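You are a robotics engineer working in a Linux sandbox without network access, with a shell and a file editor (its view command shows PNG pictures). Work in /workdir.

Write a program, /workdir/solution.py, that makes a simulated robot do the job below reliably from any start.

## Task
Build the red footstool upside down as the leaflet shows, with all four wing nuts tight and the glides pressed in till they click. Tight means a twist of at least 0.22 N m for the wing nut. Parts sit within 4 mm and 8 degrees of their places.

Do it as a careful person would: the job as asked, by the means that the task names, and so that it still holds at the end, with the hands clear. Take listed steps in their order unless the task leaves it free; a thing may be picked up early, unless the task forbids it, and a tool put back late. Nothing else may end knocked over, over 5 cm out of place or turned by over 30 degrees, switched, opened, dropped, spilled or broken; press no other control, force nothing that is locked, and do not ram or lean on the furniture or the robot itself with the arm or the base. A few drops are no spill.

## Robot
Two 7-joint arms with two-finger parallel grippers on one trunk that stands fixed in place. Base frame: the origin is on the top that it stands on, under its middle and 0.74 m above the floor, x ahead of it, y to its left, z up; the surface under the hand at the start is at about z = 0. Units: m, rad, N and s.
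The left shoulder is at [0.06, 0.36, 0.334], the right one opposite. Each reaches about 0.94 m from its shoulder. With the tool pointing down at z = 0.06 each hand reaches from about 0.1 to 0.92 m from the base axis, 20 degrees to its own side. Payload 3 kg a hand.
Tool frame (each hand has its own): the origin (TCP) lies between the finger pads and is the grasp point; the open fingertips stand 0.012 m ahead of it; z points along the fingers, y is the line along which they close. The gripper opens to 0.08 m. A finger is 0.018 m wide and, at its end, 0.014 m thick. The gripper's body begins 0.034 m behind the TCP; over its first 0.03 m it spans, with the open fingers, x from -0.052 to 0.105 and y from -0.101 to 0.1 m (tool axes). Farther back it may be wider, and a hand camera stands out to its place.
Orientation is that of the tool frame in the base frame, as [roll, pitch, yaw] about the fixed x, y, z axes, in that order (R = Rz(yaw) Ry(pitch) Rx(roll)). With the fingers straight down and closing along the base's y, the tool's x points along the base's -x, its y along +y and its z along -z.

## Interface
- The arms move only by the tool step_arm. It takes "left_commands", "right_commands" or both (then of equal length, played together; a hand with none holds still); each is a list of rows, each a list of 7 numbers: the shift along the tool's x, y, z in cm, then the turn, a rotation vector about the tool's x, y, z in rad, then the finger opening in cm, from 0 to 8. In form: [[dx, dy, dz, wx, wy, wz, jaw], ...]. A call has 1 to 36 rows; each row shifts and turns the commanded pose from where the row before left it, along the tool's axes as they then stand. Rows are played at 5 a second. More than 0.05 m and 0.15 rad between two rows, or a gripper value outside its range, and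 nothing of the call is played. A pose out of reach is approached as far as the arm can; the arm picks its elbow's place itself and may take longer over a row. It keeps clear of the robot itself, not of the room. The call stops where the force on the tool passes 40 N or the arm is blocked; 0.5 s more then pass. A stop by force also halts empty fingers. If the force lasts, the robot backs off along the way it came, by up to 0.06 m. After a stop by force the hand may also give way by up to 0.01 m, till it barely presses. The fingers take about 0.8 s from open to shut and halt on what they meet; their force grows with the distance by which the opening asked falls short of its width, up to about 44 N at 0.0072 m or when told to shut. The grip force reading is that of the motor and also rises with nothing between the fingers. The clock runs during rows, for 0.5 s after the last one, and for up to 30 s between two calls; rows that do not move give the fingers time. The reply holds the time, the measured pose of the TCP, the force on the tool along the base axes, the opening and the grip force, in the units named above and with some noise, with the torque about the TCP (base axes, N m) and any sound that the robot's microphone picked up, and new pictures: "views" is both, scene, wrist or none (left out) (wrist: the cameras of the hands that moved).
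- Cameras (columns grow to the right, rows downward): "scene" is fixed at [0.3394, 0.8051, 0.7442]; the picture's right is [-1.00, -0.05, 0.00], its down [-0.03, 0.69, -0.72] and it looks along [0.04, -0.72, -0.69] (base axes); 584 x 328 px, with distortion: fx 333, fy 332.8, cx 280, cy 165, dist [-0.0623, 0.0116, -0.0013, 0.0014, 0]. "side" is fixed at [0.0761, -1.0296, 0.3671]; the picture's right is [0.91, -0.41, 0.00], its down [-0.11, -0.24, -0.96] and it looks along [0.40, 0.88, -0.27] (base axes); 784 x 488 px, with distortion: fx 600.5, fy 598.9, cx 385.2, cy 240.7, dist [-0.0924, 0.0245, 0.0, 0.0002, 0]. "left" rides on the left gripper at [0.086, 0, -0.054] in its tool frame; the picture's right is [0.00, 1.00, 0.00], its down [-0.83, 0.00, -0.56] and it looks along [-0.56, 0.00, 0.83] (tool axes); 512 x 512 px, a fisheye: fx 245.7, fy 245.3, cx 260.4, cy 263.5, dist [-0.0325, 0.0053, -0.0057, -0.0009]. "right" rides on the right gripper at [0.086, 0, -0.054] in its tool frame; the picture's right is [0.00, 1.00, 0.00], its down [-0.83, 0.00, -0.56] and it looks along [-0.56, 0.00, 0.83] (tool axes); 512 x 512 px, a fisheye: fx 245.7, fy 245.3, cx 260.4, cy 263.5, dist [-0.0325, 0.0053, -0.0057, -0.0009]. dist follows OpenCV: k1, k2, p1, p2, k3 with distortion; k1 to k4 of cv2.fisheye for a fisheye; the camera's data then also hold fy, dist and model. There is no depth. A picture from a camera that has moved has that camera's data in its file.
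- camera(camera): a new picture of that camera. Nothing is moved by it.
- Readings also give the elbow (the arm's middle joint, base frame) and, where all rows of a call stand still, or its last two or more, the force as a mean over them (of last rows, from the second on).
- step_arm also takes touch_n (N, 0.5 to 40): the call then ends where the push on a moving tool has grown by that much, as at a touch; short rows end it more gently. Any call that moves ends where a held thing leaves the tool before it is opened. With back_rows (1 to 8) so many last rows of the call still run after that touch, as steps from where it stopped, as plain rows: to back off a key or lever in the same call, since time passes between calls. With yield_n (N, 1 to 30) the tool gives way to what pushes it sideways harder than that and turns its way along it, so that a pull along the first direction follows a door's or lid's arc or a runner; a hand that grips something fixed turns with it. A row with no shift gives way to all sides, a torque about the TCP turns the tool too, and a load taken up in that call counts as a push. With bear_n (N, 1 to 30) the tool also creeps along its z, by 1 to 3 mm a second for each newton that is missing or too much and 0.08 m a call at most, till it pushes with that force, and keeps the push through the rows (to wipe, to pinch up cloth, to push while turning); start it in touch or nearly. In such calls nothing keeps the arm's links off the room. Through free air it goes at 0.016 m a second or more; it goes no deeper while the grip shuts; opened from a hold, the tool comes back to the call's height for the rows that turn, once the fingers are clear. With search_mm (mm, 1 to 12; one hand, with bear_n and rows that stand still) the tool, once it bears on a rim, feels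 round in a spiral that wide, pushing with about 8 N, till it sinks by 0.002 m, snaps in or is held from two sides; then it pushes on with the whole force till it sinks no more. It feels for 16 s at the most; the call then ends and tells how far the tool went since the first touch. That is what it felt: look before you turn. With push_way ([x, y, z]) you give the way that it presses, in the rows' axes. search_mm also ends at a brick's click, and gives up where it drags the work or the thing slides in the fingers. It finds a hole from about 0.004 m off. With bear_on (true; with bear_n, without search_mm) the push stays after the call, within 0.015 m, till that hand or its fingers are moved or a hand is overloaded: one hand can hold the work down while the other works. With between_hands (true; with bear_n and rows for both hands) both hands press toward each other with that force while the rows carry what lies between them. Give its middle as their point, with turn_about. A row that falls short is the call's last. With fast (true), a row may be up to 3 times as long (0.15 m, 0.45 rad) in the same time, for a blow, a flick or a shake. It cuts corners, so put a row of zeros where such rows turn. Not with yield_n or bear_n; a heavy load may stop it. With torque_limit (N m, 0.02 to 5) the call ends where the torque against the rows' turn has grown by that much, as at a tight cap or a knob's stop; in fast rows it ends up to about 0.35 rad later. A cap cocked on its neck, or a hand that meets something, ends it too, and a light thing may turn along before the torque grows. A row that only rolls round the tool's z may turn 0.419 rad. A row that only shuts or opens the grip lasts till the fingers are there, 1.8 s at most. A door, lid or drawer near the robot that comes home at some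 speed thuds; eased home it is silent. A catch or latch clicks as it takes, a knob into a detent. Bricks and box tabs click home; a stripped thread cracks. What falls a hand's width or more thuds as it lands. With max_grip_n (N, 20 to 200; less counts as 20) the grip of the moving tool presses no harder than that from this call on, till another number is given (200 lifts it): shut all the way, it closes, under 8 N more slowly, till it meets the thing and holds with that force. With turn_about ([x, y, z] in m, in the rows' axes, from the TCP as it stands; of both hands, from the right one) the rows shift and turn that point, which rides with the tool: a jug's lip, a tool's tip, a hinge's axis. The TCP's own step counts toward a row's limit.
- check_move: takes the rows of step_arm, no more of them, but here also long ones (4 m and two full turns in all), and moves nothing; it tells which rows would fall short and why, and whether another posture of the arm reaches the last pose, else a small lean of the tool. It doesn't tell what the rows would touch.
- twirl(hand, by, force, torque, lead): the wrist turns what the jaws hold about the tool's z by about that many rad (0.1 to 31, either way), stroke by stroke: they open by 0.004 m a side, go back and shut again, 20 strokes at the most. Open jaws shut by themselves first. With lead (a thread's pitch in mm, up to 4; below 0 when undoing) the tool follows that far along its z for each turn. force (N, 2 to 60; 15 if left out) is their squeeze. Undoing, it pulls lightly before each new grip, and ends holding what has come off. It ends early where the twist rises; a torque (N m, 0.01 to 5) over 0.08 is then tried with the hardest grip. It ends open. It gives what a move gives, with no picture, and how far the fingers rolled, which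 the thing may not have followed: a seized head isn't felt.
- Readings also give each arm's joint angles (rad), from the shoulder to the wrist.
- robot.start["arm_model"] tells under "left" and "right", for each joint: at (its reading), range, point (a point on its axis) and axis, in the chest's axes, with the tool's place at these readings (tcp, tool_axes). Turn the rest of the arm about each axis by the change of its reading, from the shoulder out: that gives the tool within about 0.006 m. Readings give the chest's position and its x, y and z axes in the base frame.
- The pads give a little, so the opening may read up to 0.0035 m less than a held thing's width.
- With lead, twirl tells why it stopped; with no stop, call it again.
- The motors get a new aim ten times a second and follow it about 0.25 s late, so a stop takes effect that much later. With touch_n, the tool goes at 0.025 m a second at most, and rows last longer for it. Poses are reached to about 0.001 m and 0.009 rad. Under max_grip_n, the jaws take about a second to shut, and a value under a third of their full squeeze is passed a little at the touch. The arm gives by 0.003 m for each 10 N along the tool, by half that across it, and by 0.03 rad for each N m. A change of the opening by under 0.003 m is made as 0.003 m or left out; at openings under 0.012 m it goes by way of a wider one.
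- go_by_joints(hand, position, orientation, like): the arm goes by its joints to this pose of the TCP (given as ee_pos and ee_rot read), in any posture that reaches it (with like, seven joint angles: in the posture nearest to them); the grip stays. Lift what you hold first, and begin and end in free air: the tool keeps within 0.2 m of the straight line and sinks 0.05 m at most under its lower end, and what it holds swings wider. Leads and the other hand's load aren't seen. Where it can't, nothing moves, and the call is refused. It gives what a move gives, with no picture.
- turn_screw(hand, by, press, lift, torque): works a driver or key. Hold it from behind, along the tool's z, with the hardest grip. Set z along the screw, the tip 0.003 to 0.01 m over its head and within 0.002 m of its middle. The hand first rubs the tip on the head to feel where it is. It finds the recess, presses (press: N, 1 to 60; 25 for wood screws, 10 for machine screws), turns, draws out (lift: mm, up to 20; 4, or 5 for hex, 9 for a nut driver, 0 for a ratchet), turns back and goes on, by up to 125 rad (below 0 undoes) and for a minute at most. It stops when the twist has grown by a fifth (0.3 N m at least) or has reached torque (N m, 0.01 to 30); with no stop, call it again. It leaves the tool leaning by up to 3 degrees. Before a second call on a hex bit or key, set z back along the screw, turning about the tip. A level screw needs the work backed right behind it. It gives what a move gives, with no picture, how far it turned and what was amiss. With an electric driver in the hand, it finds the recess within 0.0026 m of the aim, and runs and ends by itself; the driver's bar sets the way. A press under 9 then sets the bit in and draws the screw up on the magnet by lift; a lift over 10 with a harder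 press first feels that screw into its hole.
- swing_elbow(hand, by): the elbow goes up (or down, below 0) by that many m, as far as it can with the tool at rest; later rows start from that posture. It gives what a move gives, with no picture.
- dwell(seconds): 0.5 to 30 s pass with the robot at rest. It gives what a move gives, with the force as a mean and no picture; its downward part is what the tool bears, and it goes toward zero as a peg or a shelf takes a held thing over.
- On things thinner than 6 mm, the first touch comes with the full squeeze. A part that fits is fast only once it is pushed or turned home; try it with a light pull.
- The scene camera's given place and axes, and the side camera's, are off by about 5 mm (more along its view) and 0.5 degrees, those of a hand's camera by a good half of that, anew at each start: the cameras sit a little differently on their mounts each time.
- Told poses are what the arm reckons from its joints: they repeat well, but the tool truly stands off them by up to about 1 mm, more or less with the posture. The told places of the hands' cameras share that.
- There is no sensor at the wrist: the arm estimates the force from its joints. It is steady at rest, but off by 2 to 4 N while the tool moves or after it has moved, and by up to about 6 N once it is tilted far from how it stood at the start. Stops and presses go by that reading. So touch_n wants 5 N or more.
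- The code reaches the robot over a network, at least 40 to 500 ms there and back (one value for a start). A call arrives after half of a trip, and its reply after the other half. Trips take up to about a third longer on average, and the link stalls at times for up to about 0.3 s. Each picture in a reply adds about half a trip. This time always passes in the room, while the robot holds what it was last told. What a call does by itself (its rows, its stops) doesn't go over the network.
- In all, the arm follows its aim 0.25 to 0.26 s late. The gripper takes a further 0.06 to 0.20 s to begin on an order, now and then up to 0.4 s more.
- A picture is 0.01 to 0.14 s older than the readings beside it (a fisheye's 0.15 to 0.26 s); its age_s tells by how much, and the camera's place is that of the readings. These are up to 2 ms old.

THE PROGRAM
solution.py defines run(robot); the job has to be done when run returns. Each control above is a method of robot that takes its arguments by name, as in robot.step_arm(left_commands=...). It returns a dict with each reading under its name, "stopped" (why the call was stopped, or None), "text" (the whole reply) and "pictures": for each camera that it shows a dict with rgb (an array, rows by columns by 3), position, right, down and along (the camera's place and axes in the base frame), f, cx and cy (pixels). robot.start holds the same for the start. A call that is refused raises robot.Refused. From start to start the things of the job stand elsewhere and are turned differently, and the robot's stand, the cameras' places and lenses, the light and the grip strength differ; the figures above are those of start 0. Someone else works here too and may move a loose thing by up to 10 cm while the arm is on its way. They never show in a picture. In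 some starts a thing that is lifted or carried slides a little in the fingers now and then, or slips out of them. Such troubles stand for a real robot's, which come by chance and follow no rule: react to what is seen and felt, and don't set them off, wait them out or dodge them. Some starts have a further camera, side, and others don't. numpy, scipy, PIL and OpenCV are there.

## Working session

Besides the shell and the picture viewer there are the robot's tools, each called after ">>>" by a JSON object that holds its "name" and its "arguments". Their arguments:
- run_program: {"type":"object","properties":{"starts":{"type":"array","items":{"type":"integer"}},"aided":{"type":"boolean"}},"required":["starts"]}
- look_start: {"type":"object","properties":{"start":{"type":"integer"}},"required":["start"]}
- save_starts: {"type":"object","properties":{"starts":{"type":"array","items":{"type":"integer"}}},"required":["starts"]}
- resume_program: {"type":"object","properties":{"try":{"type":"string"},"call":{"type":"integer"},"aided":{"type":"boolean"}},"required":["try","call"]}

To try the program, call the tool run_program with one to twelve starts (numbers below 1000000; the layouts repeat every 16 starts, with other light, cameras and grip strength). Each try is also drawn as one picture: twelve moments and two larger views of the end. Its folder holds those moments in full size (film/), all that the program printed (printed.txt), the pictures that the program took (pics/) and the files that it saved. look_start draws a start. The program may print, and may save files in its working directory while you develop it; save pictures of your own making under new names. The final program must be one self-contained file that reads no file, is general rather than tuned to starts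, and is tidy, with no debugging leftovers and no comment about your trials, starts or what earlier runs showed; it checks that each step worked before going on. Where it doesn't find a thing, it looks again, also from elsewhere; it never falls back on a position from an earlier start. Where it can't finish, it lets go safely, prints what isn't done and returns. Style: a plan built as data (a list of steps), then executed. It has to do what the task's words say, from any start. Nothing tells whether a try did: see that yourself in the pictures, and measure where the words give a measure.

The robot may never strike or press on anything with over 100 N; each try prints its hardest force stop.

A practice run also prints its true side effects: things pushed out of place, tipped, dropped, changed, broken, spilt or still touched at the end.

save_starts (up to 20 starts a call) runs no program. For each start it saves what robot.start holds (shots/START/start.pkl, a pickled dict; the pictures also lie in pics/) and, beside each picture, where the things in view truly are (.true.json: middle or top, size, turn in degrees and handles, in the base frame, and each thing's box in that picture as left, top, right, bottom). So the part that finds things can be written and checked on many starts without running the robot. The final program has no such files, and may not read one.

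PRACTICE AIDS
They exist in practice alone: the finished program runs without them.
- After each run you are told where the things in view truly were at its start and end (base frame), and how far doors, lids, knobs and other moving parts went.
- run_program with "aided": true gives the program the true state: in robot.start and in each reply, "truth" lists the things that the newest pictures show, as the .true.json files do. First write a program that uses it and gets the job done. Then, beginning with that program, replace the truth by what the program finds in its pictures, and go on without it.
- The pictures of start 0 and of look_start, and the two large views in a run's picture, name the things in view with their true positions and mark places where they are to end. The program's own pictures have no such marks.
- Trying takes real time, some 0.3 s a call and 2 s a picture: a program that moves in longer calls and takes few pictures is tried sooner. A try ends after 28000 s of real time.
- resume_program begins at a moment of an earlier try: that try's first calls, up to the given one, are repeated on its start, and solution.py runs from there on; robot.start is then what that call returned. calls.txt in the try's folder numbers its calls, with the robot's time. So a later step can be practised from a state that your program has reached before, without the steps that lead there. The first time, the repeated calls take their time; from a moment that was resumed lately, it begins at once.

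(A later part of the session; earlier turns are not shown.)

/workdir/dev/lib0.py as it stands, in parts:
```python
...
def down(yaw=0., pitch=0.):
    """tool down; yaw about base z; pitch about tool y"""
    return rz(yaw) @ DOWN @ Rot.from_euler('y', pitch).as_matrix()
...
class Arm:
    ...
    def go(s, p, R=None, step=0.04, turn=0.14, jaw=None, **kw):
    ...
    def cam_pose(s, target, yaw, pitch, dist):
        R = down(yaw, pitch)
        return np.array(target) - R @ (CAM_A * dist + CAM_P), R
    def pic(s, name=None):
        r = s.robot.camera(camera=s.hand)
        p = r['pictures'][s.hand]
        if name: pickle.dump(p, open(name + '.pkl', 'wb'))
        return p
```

View /workdir/pics/a.png

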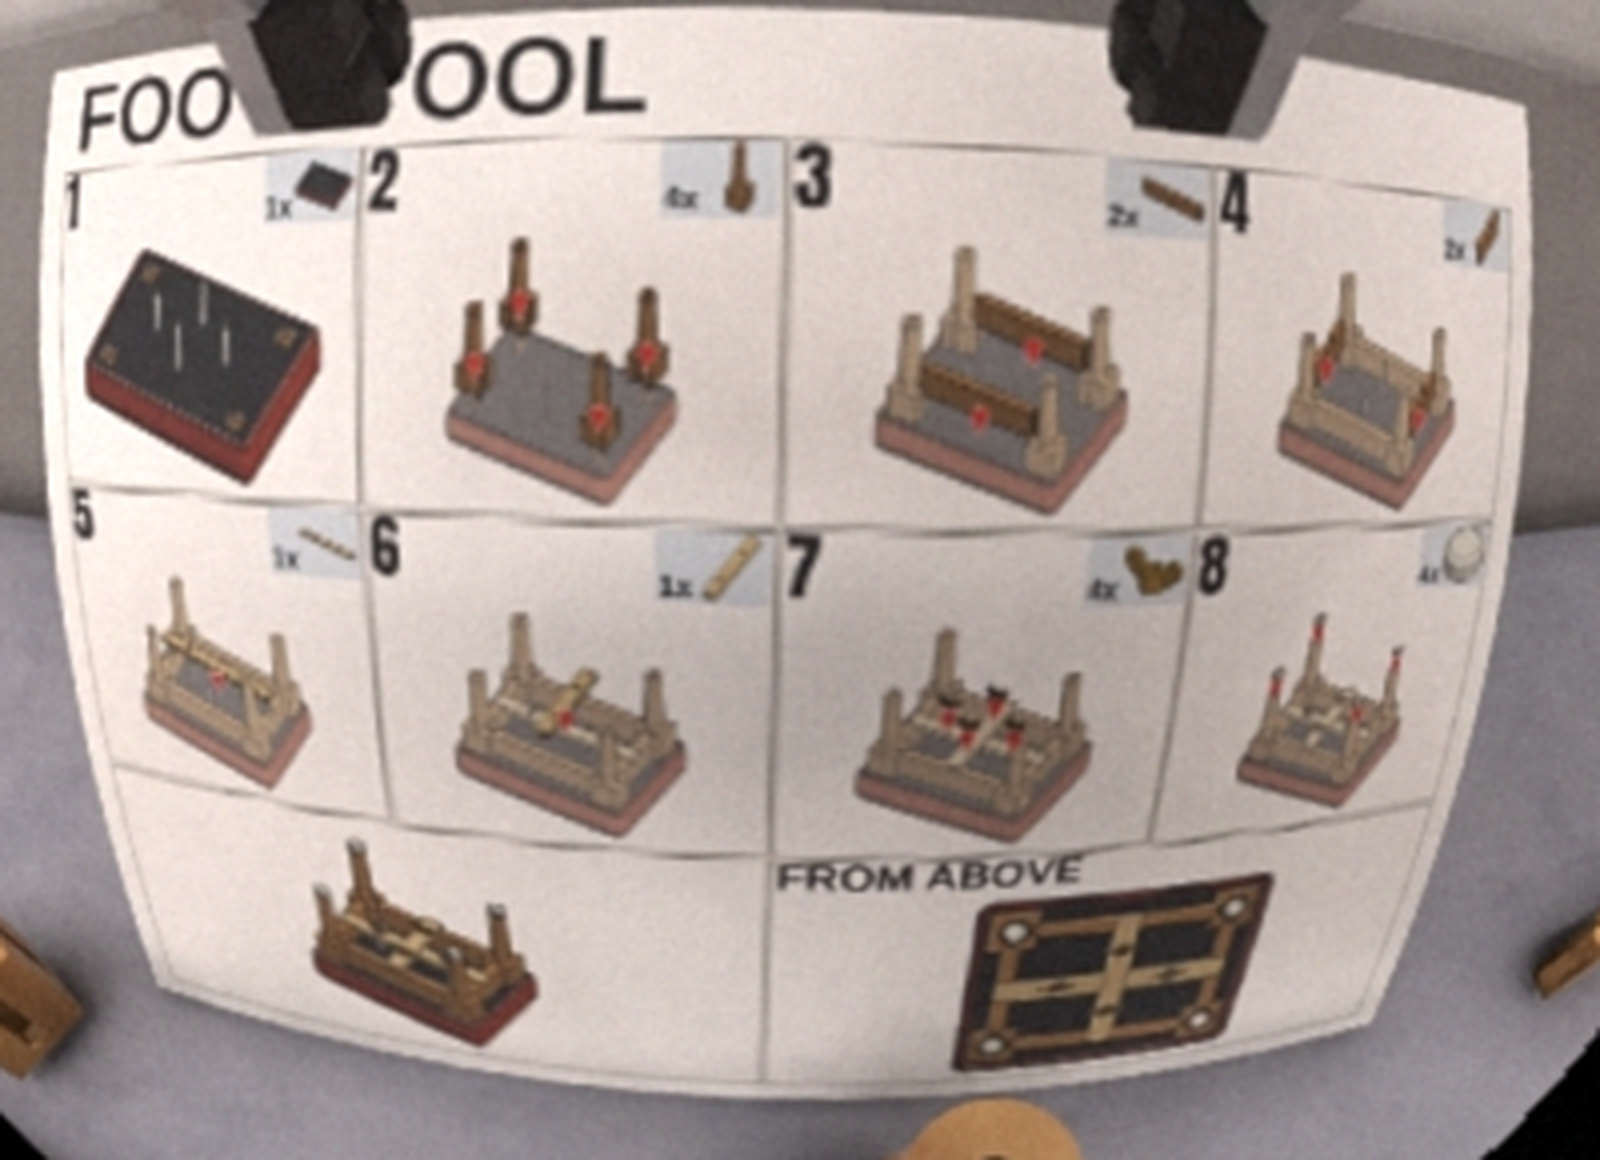

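```bash
cd /workdir; cat dev/lib0.py > solution.py; cat >> solution.py <<'EOF'

def run(robot):
    L, R = Arm(robot, 'left'), Arm(robot, 'right')
    L.go([0.45, 0.45, 0.35])
    def view(A, name, tgt, yaw, pitch, dist, up=0.33):
        p, M = A.cam_pose(tgt, np.radians(yaw), np.radians(pitch), dist)
        print(name, p)
        if up:
            A.go([A.p[0], A.p[1], max(up, A.p[2])])
            A.go([p[0], p[1], max(up, p[2])], M)
        A.go(p, M)
        A.pic(name)
    view(R, 'top_a', [0.372, -0.058, 0.05], 0, 34, 0.30)
    view(R, 'top_b', [0.372, -0.058, 0.05], 0, 0, 0.27)
    view(R, 'top_c', [0.30, -0.165, 0.05], 0, 20, 0.14)
    view(R, 'rail_a', [0.343, -0.323, 0.03], 0, 0, 0.16)
    view(R, 'rail_b', [0.438, -0.369, 0.03], 21, 0, 0.17)
    view(R, 'rail_c', [0.438, -0.369, 0.03], 21, 34, 0.17)
    view(R, 'rail_d', [0.581, -0.371, 0.03], 6, -10, 0.15)
    view(R, 'rail_e', [0.35, -0.56, 0.03], -40, 0, 0.15)
    view(R, 'cleat_a', [0.247, -0.346, 0.01], 25, 25, 0.2)
    view(R, 'cleat_b', [0.176, -0.11, 0.01], 60, 25, 0.2)
    R.go([R.p[0], R.p[1], 0.35]); R.go([0.45, -0.45, 0.35], down())
    view(L, 'leg_a', [0.564, 0.24, 0.05], 0, 0, 0.26)
    view(L, 'leg_b', [0.564, 0.24, 0.05], -70, 0, 0.26)
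    view(L, 'leg_c', [0.564, 0.24, 0.05], 0, 34, 0.27)
    view(L, 'nut_a', [0.539, 0.335, 0.01], -90, 0, 0.12)
    view(L, 'nut_b', [0.245, 0.331, 0.01], -90, 10, 0.12)
    view(L, 'glide_a', [0.31, 0.39, 0.01], 0, -10, 0.14)
    view(L, 'lying_a', [0.08, 0.122, 0.02], -90, 20, 0.32)
    view(L, 'plate', [0.40, 0.2, 0.02], -90, 20, 0.22)
EOF
```

```text
(no output)
```

>>> {"name": "run_program", "arguments": {"starts": [0]}}

```text
start 0: the program ran to its end; ended at 131 s after 75 calls; force stops 0; side effects: none; picture: runs/003_start0/film.png
truly, at the start (base frame, m): padded footstool top middle [0.372, -0.058, 0.069], turned -89.0 degrees; turned leg middle [0.142, 0.068, 0.089], turned 34.0 degrees; turned leg middle [0.08, 0.122, 0.02], turned 0.0 degrees; turned leg middle [0.564, 0.24, 0.089], turned -116.0 degrees; turned leg middle [0.538, -0.052, 0.089], turned -76.0 degrees; long rail middle [0.438, -0.369, 0.024], turned -69.0 degrees; long rail middle [0.441, -0.546, 0.024], turned 8.0 degrees; notched rail middle [0.343, -0.323, 0.024], turned -82.0 degrees; notched rail middle [0.581, -0.371, 0.024], turned -84.0 degrees; long cleat middle [0.247, -0.346, 0.006], turned 115.0 degrees; short cleat middle [0.176, -0.11, 0.006], turned 66.0 degrees; wing nut middle [0.245, 0.331, 0.01], turned -48.0 degrees; wing nut middle [0.539, 0.335, 0.01], turned 169.0 degrees; wing nut middle [0.203, 0.194, 0.01], turned -172.0 degrees; wing nut middle [0.15, 0.141, 0.01], turned -86.0 degrees; floor glide middle [0.209, 0.258, 0.011], turned -118.0 degrees
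truly, at the end (base frame, m): padded footstool top middle [0.372, -0.058, 0.069], turned -89.0 degrees; turned leg middle [0.142, 0.068, 0.089], turned 34.0 degrees; turned leg middle [0.08, 0.122, 0.02], turned 0.0 degrees; turned leg middle [0.564, 0.24, 0.089], turned -116.0 degrees; turned leg middle [0.538, -0.052, 0.089], turned -76.0 degrees; long rail middle [0.438, -0.369, 0.024], turned -69.0 degrees; long rail middle [0.441, -0.546, 0.024], turned 8.0 degrees; notched rail middle [0.343, -0.323, 0.024], turned -82.0 degrees; notched rail middle [0.581, -0.371, 0.024], turned -84.0 degrees; long cleat middle [0.247, -0.346, 0.006], turned 115.0 degrees; short cleat middle [0.176, -0.11, 0.006], turned 66.0 degrees; wing nut middle [0.245, 0.331, 0.01], turned -48.0 degrees; wing nut middle [0.539, 0.335, 0.01], turned 169.0 degrees; wing nut middle [0.203, 0.194, 0.01], turned -172.0 degrees; wing nut middle [0.15, 0.141, 0.01], turned -86.0 degrees; floor glide middle [0.209, 0.258, 0.011], turned -118.0 degrees
1692396]
rail_c [ 0.47635016 -0.35427875  0.10714138]
rail_d [ 0.57091316 -0.37206017  0.09964147]
rail_e [ 0.35161237 -0.56135294  0.10034467]
cleat_a [ 0.2685777  -0.33593815  0.12224778]
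cleat_b [ 0.18790418 -0.08938136  0.12224778]
leg_a [0.50458166 0.24       0.21153075]
leg_b [0.54367773 0.29583498 0.21153075]
leg_c [0.60506551 0.24       0.22714138]
nut_a [0.539      0.31611616 0.05547573]
nut_b [0.245      0.30450627 0.05150571]
left short by 0.22039514706247915 time: 109.5
left_ee_pos: [0.2451, 0.3039, 0.2719]
left_ee_rot: [3.14, -0.173, 1.571]
left_contact_force: [-0.5, 0.3, -1.7]
left_ft_torque: [0.04, -0.11, 0.08]
left_gripper_width: 0.0801
left_grip_force: 0.1
left_joint angles: [1.203, -1.517, -0.693, 3.032, -0.768, 1.756, -0.447]
left_elbow: [-0.0027, 0.67, 0.4149]
left hand out of reach, approached as far as the arm can: row 2 (row 2: the arm would meet the robot's body; short by 0.021 m and 0.0 rad)
right_ee_pos: [0.4498, -0.45, 0.3504]
right_ee_rot: [-3.138, 0.003, 3.14]
right_contact_force: [2.0, -1.8, 1.8]
right_ft_torque: [0.33, 0.21, 0.09]
right_gripper_width: 0.0801
right_grip_force: 0.1
right_joint angles: [0.681, -0.686, -0.787, 2.473, -0.499, 1.232, 0.197]
right_elbow: [-0.024, -0.5031, 0.6159]
left joints allow a turn about the tool's z of: [0.0, -0.175]
chest position: [0.0001, -0.0, 0.3341]
chest axes: [[1.0, -0.0004, 0.0], [0.0004, 1.0, 0.0], [0.0, 0.0, 1.0]]
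glide_a [0.30680513 0.39       0.07244898]
left short by 0.2046525997143358 time: 116.8
left_ee_pos: [0.3072, 0.3907, 0.2771]
left_ee_rot: [3.14, 0.176, 3.14]
left_contact_force: [-0.2, -0.7, -0.1]
left_ft_torque: [0.05, -0.19, -0.12]
left_gripper_width: 0.0801
left_grip_force: 0.1
left_joint angles: [0.764, -1.663, -0.887, 3.033, -1.009, 1.595, 0.667]
left_elbow: [-0.126, 0.627, 0.3571]
left hand out of reach, approached as far as the arm can: row 2 (row 2: the arm would meet the robot's body; short by 0.021 m and 0.0 rad)
right_ee_pos: [0.4494, -0.4506, 0.3504]
right_ee_rot: [-3.138, 0.003, 3.14]
right_contact_force: [2.4, -1.3, 0.5]
right_ft_torque: [0.23, 0.38, 0.0]
right_gripper_width: 0.0801
right_grip_force: 0.0
right_joint angles: [0.677, -0.686, -0.787, 2.473, -0.501, 1.232, 0.197]
right_elbow: [-0.0241, -0.503, 0.615]
left joints allow a turn about the tool's z of: [0.175, -1.396]
chest position: [0.0, -0.0, 0.3341]
chest axes: [[1.0, 0.0, 0.0], [0.0, 1.0, 0.0], [0.0, 0.0, 1.0]]
lying_a [0.08       0.13711113 0.25032737]
plate [0.4        0.19090625 0.15330096]
```

```bash
cd /workdir; ls runs runs/*/ ; cat runs/003*/printed.txt | cut -c1-200 | head -80
```

```text
runs:
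002_start0
003_start0

runs/002_start0/:
calls.txt
film
film.png
pics
printed.txt
solution.py

runs/003_start0/:
calls.txt
cleat_a.pkl
cleat_b.pkl
film
film.png
glide_a.pkl
leg_a.pkl
leg_b.pkl
leg_c.pkl
lying_a.pkl
nut_a.pkl
nut_b.pkl
pics
plate.pkl
printed.txt
rail_a.pkl
rail_b.pkl
rail_c.pkl
rail_d.pkl
rail_e.pkl
solution.py
top_a.pkl
top_b.pkl
top_c.pkl
top_a [ 0.41306158 -0.058       0.25714138]
top_b [ 0.30698865 -0.058       0.2198204 ]
top_c [ 0.32845765 -0.165       0.10567984]
rail_a [ 0.33951179 -0.323       0.10863431]
rail_b [ 0.42952195 -0.37225442  0.11692396]
rail_c [ 0.47635016 -0.35427875  0.10714138]
rail_d [ 0.57091316 -0.37206017  0.09964147]
rail_e [ 0.35161237 -0.56135294  0.10034467]
cleat_a [ 0.2685777  -0.33593815  0.12224778]
cleat_b [ 0.18790418 -0.08938136  0.12224778]
leg_a [0.50458166 0.24       0.21153075]
leg_b [0.54367773 0.29583498 0.21153075]
leg_c [0.60506551 0.24       0.22714138]
nut_a [0.539      0.31611616 0.05547573]
nut_b [0.245      0.30450627 0.05150571]
left short by 0.22039514706247915 time: 109.5
left_ee_pos: [0.2451, 0.3039, 0.2719]
left_ee_rot: [3.14, -0.173, 1.571]
left_contact_force: [-0.5, 0.3, -1.7]
left_ft_torque: [0.04, -0.11, 0.08]
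left_gripper_width: 0.0801
left_grip_force: 0.1
left_joint angles: [1.203, -1.517, -0.693, 3.032, -0.768, 1.756, -0.447]
left_elbow: [-0.0027, 0.67, 0.4149]
left hand out of reach, approached as far as the arm can: row 2 (row 2: the arm would meet the robot's body; short by 0.021 m and 0.0 rad)
right_ee_pos: [0.4498, -0.45, 0.3504]
right_ee_rot: [-3.138, 0.003, 3.14]
right_contact_force: [2.0, -1.8, 1.8]
right_ft_torque: [0.33, 0.21, 0.09]
right_gripper_width: 0.0801
right_grip_force: 0.1
right_joint angles: [0.681, -0.686, -0.787, 2.473, -0.499, 1.232, 0.197]
right_elbow: [-0.024, -0.5031, 0.6159]
left joints allow a turn about the tool's z of: [0.0, -0.175]
chest position: [0.0001, -0.0, 0.3341]
chest axes: [[1.0, -0.0004, 0.0], [0.0004, 1.0, 0.0], [0.0, 0.0, 1.0]]
glide_a [0.30680513 0.39       0.07244898]
left short by 0.2046525997143358 time: 116.8
left_ee_pos: [0.3072, 0.3907, 0.2771]
left_ee_rot: [3.14, 0.176, 3.14]
left_contact_force: [-0.2, -0.7, -0.1]
left_ft_torque: [0.05, -0.19, -0.12]
left_gripper_width: 0.0801
left_grip_force: 0.1
left_joint angles: [0.764, -1.663, -0.887, 3.033, -1.009, 1.595, 0.667]
left_elbow: [-0.126, 0.627, 0.3571]
left hand out of reach, approached as far as the arm can: row 2 (row 2: the arm would meet the robot's body; short by 0.021 m and 0.0 rad)
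right_ee_pos: [0.4494, -0.4506, 0.3504]
right_ee_rot: [-3.138, 0.003, 3.14]
right_contact_force: [2.4, -1.3, 0.5]
right_ft_torque: [0.23, 0.38, 0.0]
right_gripper_width: 0.0801
right_grip_force: 0.0
right_joint angles: [0.677, -0.686, -0.787, 2.473, -0.501, 1.232, 0.197]
right_elbow: [-0.0241, -0.503, 0.615]
left joints allow a turn about the tool's z of: [0.175, -1.396]
chest position: [0.0, -0.0, 0.3341]
chest axes: [[1.0, 0.0, 0.0], [0.0, 1.0, 0.0], [0.0, 0.0, 1.0]]
lying_a [0.08       0.13711113 0.25032737]
plate [0.4        0.19090625 0.15330096]
```

```bash
cd /workdir; cat > dev/mont.py <<'EOF'
import sys, pickle, numpy as np, cv2
from PIL import Image
def load(f):
    if f.endswith('.pkl'): return pickle.load(open(f,'rb'))['rgb']
    return np.array(Image.open(f).convert('RGB'))
def mont(ims, out, cols=3, size=None):
    if size: ims=[cv2.resize(i,size,interpolation=cv2.INTER_CUBIC) for i in ims]
    h=max(i.shape[0] for i in ims); w=max(i.shape[1] for i in ims)
    rows=(len(ims)+cols-1)//cols
    W=np.zeros((rows*h,min(cols,len(ims))*w,3),np.uint8)
    for k,i in enumerate(ims): W[(k//cols)*h:(k//cols)*h+i.shape[0],(k%cols)*w:(k%cols)*w+i.shape[1]]=i
    Image.fromarray(W).save(out)
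if __name__=='__main__':
    mont([load(f) for f in sys.argv[4:]], sys.argv[1], int(sys.argv[2]), (int(sys.argv[3]),)*2 if int(sys.argv[3]) else None)
EOF
cd runs/003_start0; python3 ../../dev/mont.py ../../pics/a.png 3 0 top_a.pkl top_b.pkl top_c.pkl rail_a.pkl rail_b.pkl rail_c.pkl rail_d.pkl rail_e.pkl cleat_a.pkl;  python3 ../../dev/mont.py ../../pics/b.png 3 0 cleat_b.pkl leg_a.pkl leg_b.pkl leg_c.pkl nut_a.pkl nut_b.pkl glide_a.pkl lying_a.pkl plate.pkl
```

```text
(no output)
```

View /workdir/pics/a.png

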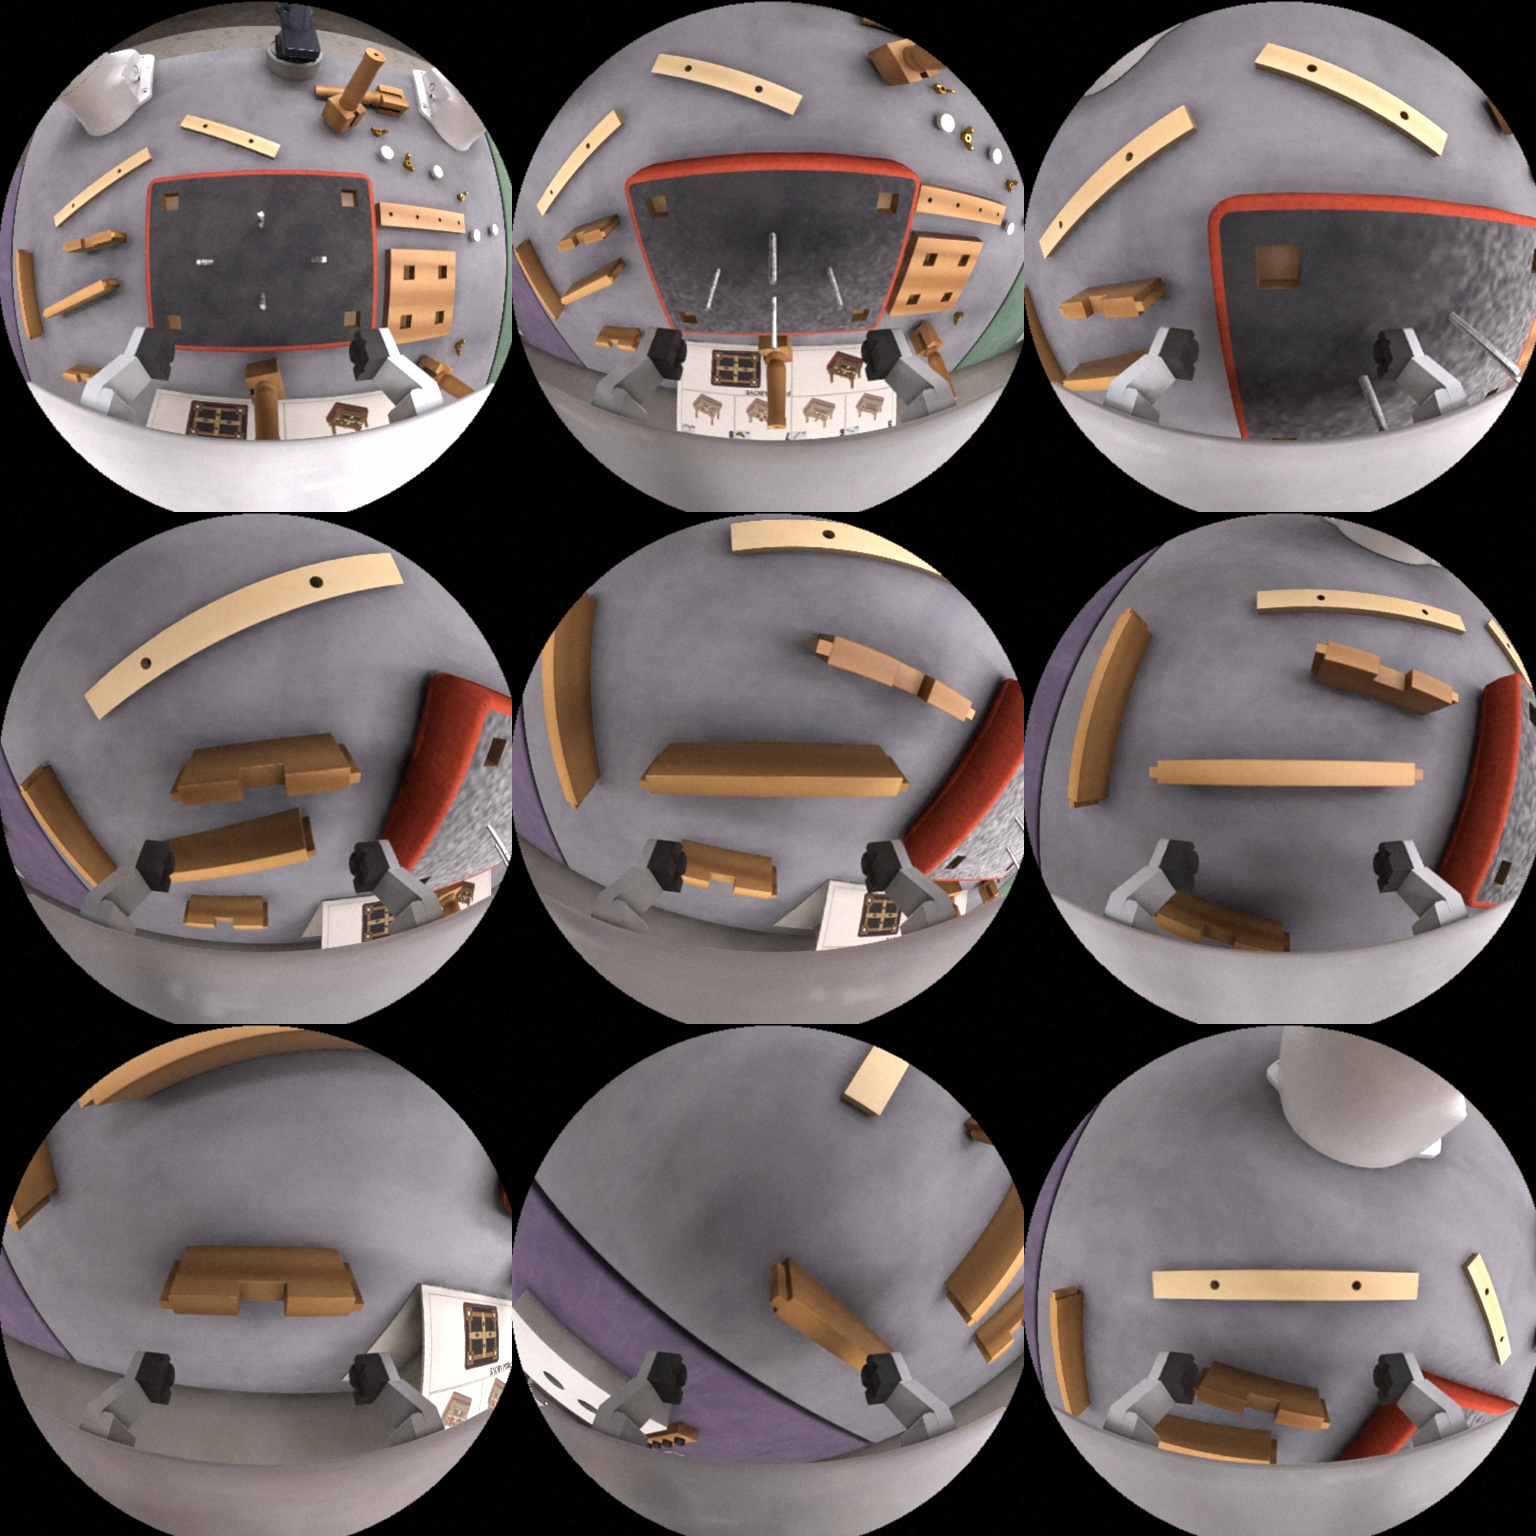

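View /workdir/pics/b.png

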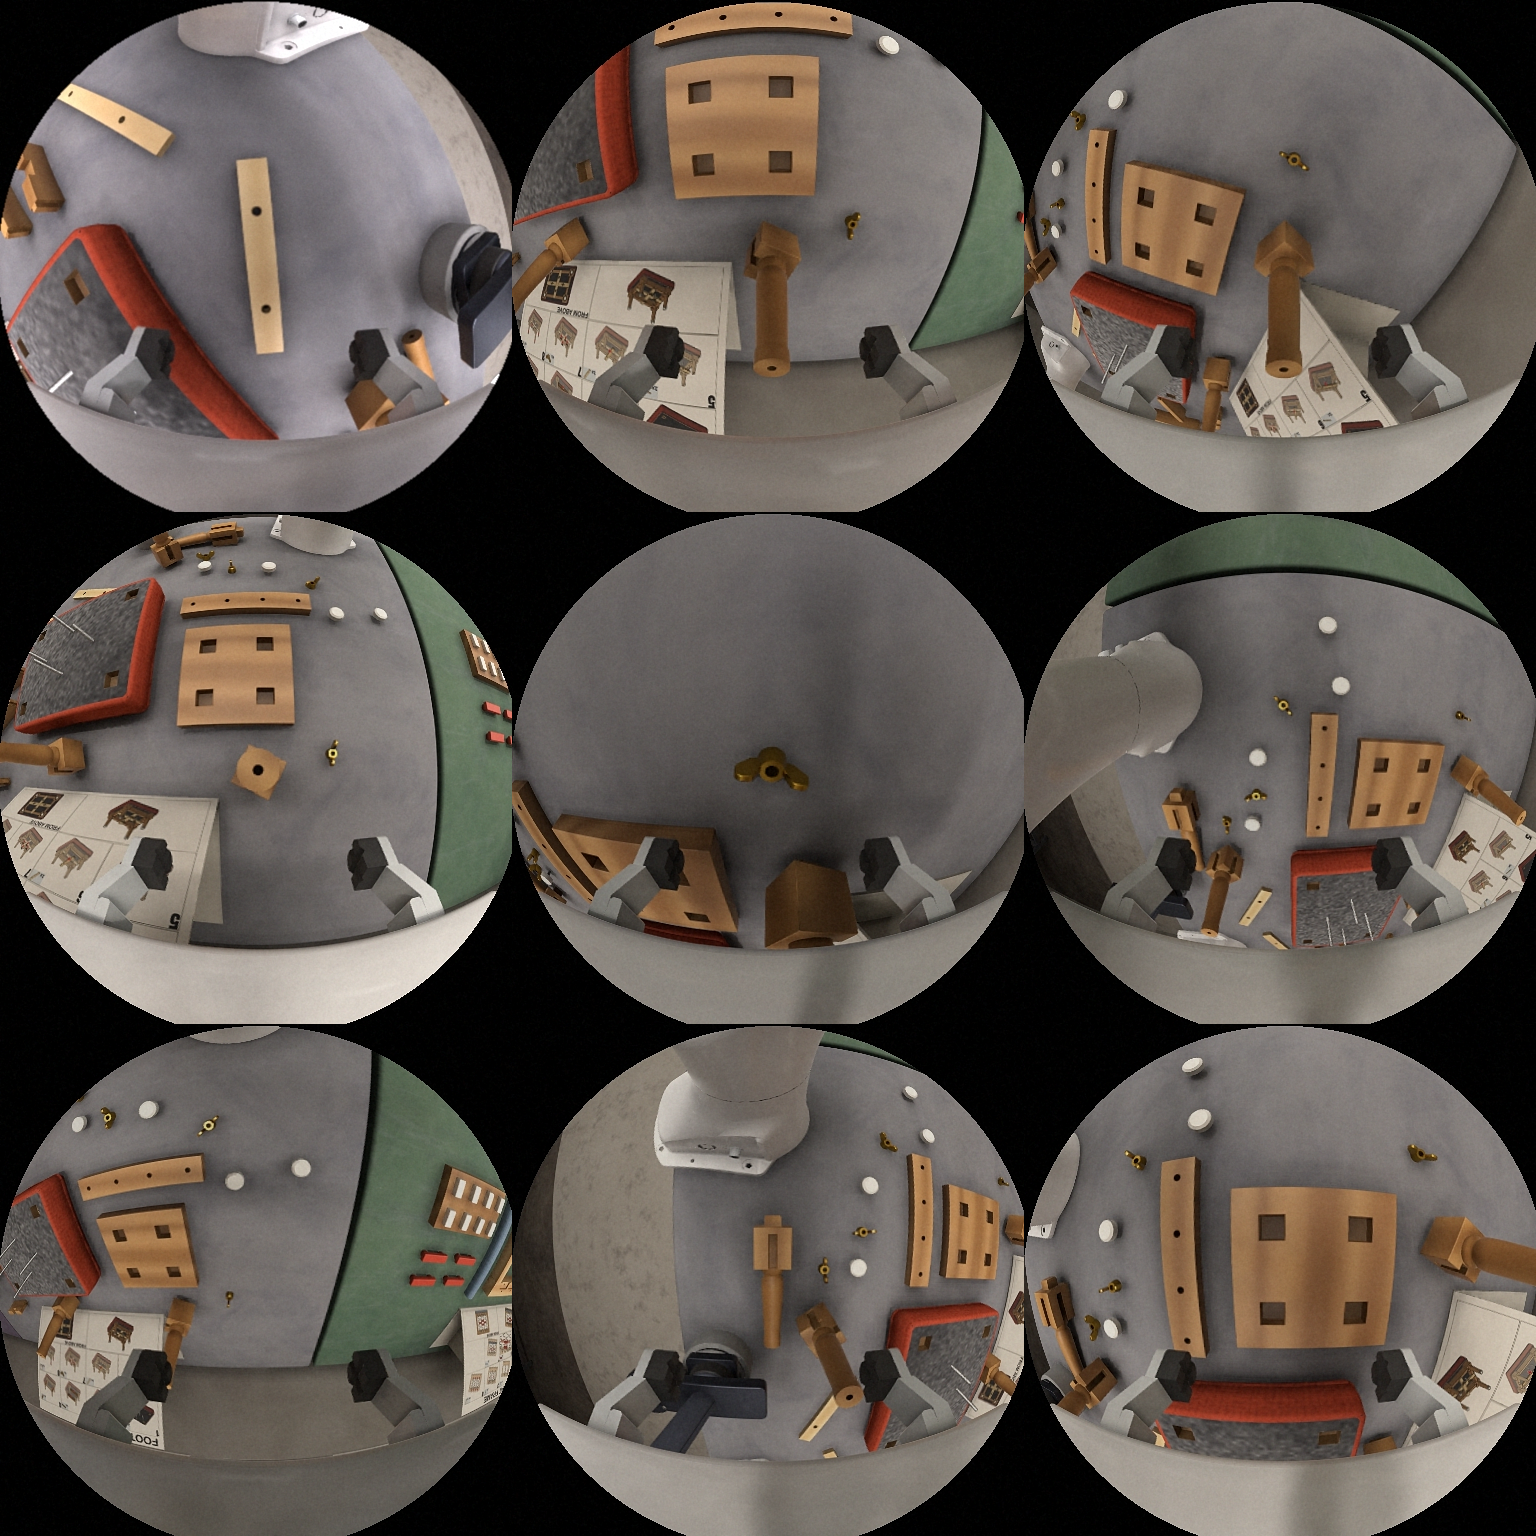

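```bash
cd /workdir; cat > dev/geo.py <<'EOF'
import numpy as np, cv2, pickle, json
from PIL import Image
from scipy.spatial.transform import Rotation as Rot
def loadpic(f):
    if f.endswith('.pkl'): return pickle.load(open(f,'rb'))
    d=json.load(open(f.replace('.png','.json'))); d={k:(np.array(v) if isinstance(v,list) else v) for k,v in d.items()}
    d['rgb']=np.array(Image.open(f).convert('RGB')); return d
def axes(p):
    M=np.array([p['right'],p['down'],p['along']]); u,_,vt=np.linalg.svd(M); return u@vt
def proj(p,X):
    c=(np.asarray(X,float)-p['position'])@axes(p).T
    if p['model']=='fisheye':
        r=np.hypot(c[...,0],c[...,1]); t=np.arctan2(r,c[...,2]); k=p['dist']; t2=t*t
        s=t*(1+t2*(k[0]+t2*(k[1]+t2*(k[2]+t2*k[3]))))/np.maximum(r,1e-12)
        return np.stack([p['cx']+p['f']*c[...,0]*s,p['cy']+p['fy']*c[...,1]*s],-1)
    x,y=c[...,0]/c[...,2],c[...,1]/c[...,2]; r2=x*x+y*y; k=p['dist']; g=1+r2*(k[0]+r2*(k[1]+r2*k[4]))
    return np.stack([p['cx']+p['f']*(x*g+2*k[2]*x*y+k[3]*(r2+2*x*x)),p['cy']+p['fy']*(y*g+k[2]*(r2+2*y*y)+2*k[3]*x*y)],-1)
def ray(p,uv):
    uv=np.asarray(uv,float); x=(uv[...,0]-p['cx'])/p['f']; y=(uv[...,1]-p['cy'])/p['fy']; d=np.hypot(x,y); t=d.copy(); k=p['dist']
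    for _ in range(12):
        t2=t*t; t=d/(1+t2*(k[0]+t2*(k[1]+t2*(k[2]+t2*k[3]))))
    s=np.sin(t)/np.maximum(d,1e-12)
    return np.stack([x*s,y*s,np.cos(t)],-1)@axes(p)
def onz(p,uv,z):
    d=ray(p,uv); return p['position']+d*((z-p['position'][2])/d[...,2])[...,None]
def rect(p,o,ex,ey,w,h,res=0.0002,grid=0.01):
    a=np.arange(-w/2,w/2,res); b=np.arange(-h/2,h/2,res)
    X=np.array(o)+a[None,:,None]*np.array(ex)+b[:,None,None]*np.array(ey)
    uv=proj(p,X).astype(np.float32)
    im=cv2.remap(p['rgb'],uv[...,0],uv[...,1],cv2.INTER_CUBIC)
    if grid:
        ov=im.copy()
        for g in np.arange(-30,31)*grid:
            if abs(g)<w/2:
                x=int(round((g+w/2)/res)); cv2.line(ov,(x,0),(x,im.shape[0]),(0,255,255),1); cv2.putText(im,str(int(round(g*1000))),(x+1,10),0,0.35,(255,255,0))
            if abs(g)<h/2:
                y=int(round((g+h/2)/res)); cv2.line(ov,(0,y),(im.shape[1],y),(0,255,255),1); cv2.putText(im,str(int(round(g*1000))),(0,y-1),0,0.35,(255,255,0))
        im=cv2.addWeighted(im,0.7,ov,0.3,0)
    return im
def d(a): return np.array([np.cos(np.radians(a)),np.sin(np.radians(a)),0])
Z=np.array([0,0,1.])
EOF
cat > /tmp/m.py <<'EOF'
import sys; sys.path.insert(0,'dev')
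from geo import *; from mont import mont
P=lambda n: loadpic(f'runs/003_start0/{n}.pkl')
ims=[rect(P('lying_a'),[0.08,0.122,0.03],d(-90),d(180),0.2,0.07,0.00015),
 rect(P('rail_c'),[0.438,-0.369,0.048],d(-69),d(-69-90),0.2,0.03,0.00015),
 rect(P('rail_d'),np.array([0.581,-0.371,0.024])-0.008*d(6),d(-84),-Z,0.2,0.07,0.00015),
 rect(P('cleat_a'),[0.247,-0.346,0.012],d(115),d(25),0.26,0.04,0.000195),
 rect(P('cleat_b'),[0.176,-0.11,0.012],d(66),d(-24),0.2,0.04,0.00015),
 ]
w=min(i.shape[1] for i in ims)
Image.fromarray(np.vstack([i[:,:w] for i in ims])).save('pics/a.png')
EOF
python3 /tmp/m.py
```

```text
(no output)
```

View /workdir/pics/a.png

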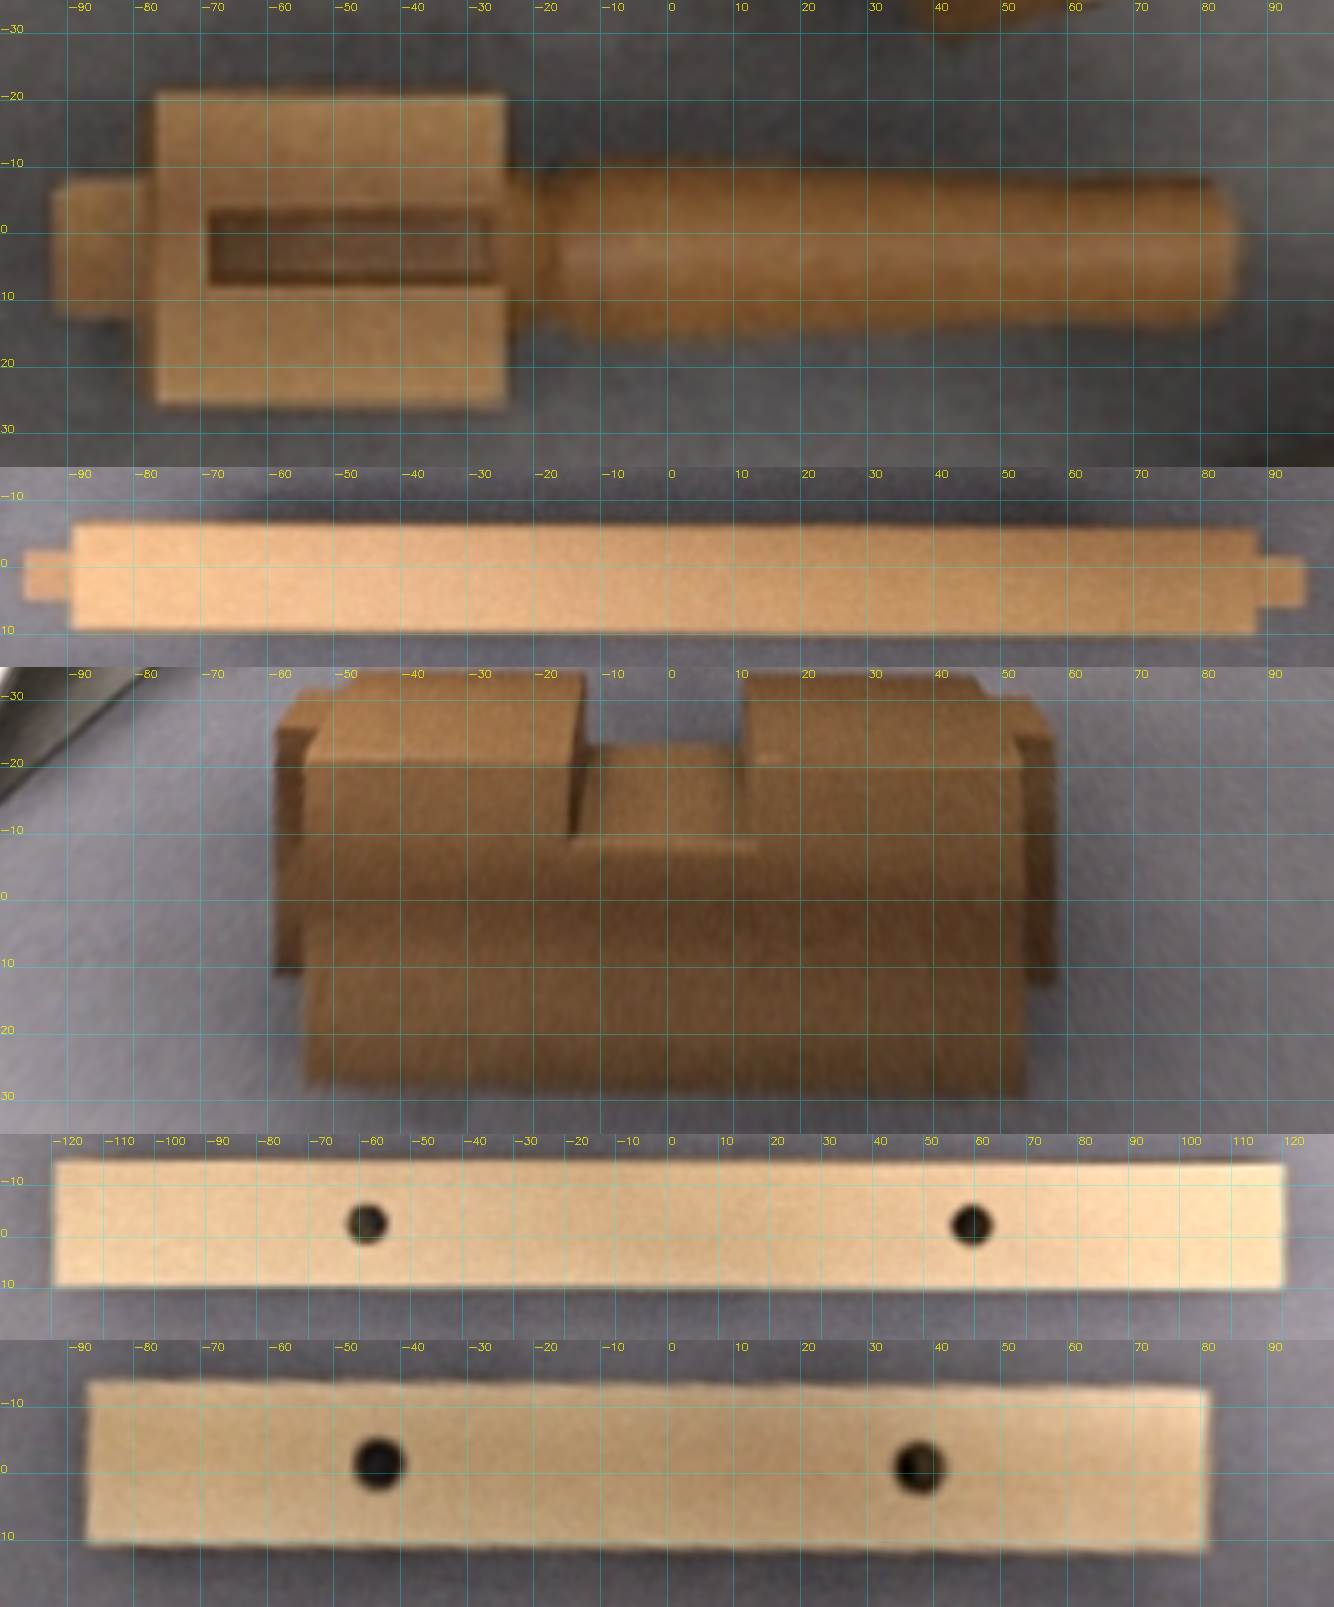

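```bash
cd /workdir; cat dev/lib0.py > solution.py; cat >> solution.py <<'EOF'

def run(robot):
    L, R = Arm(robot, 'left'), Arm(robot, 'right')
    L.go([0.45, 0.29, 0.36])
    R.go([0.45, -0.25, 0.40])
    # right camera looks along +y, nearly horizontally
    M = down(np.radians(90), np.radians(-50))
    R.go([0.45, -0.12, 0.44], M)
    print(R.r['text'])
    for k, (yaw, jaw) in enumerate([(0, 8), (90, 8), (90, 1.6), (-90, 0), (45, 0)]):
        L.go([0.45, 0.12, 0.35], down(np.radians(yaw)), jaw=jaw)
        L.go([0.45, 0.12, 0.35], down(np.radians(yaw)), jaw=jaw)
        p = R.pic()
        p['tool'] = (L.pos, L.rot)
        pickle.dump(p, open(f'hand{k}.pkl', 'wb'))
        L.pic(f'own{k}')
    print(robot.check_move(left_commands=[[0, 0, 30, 0, 0, 0, 8], [40, 20, 0, 0, 0, 0, 8]]))
EOF
```

```text
(no output)
```

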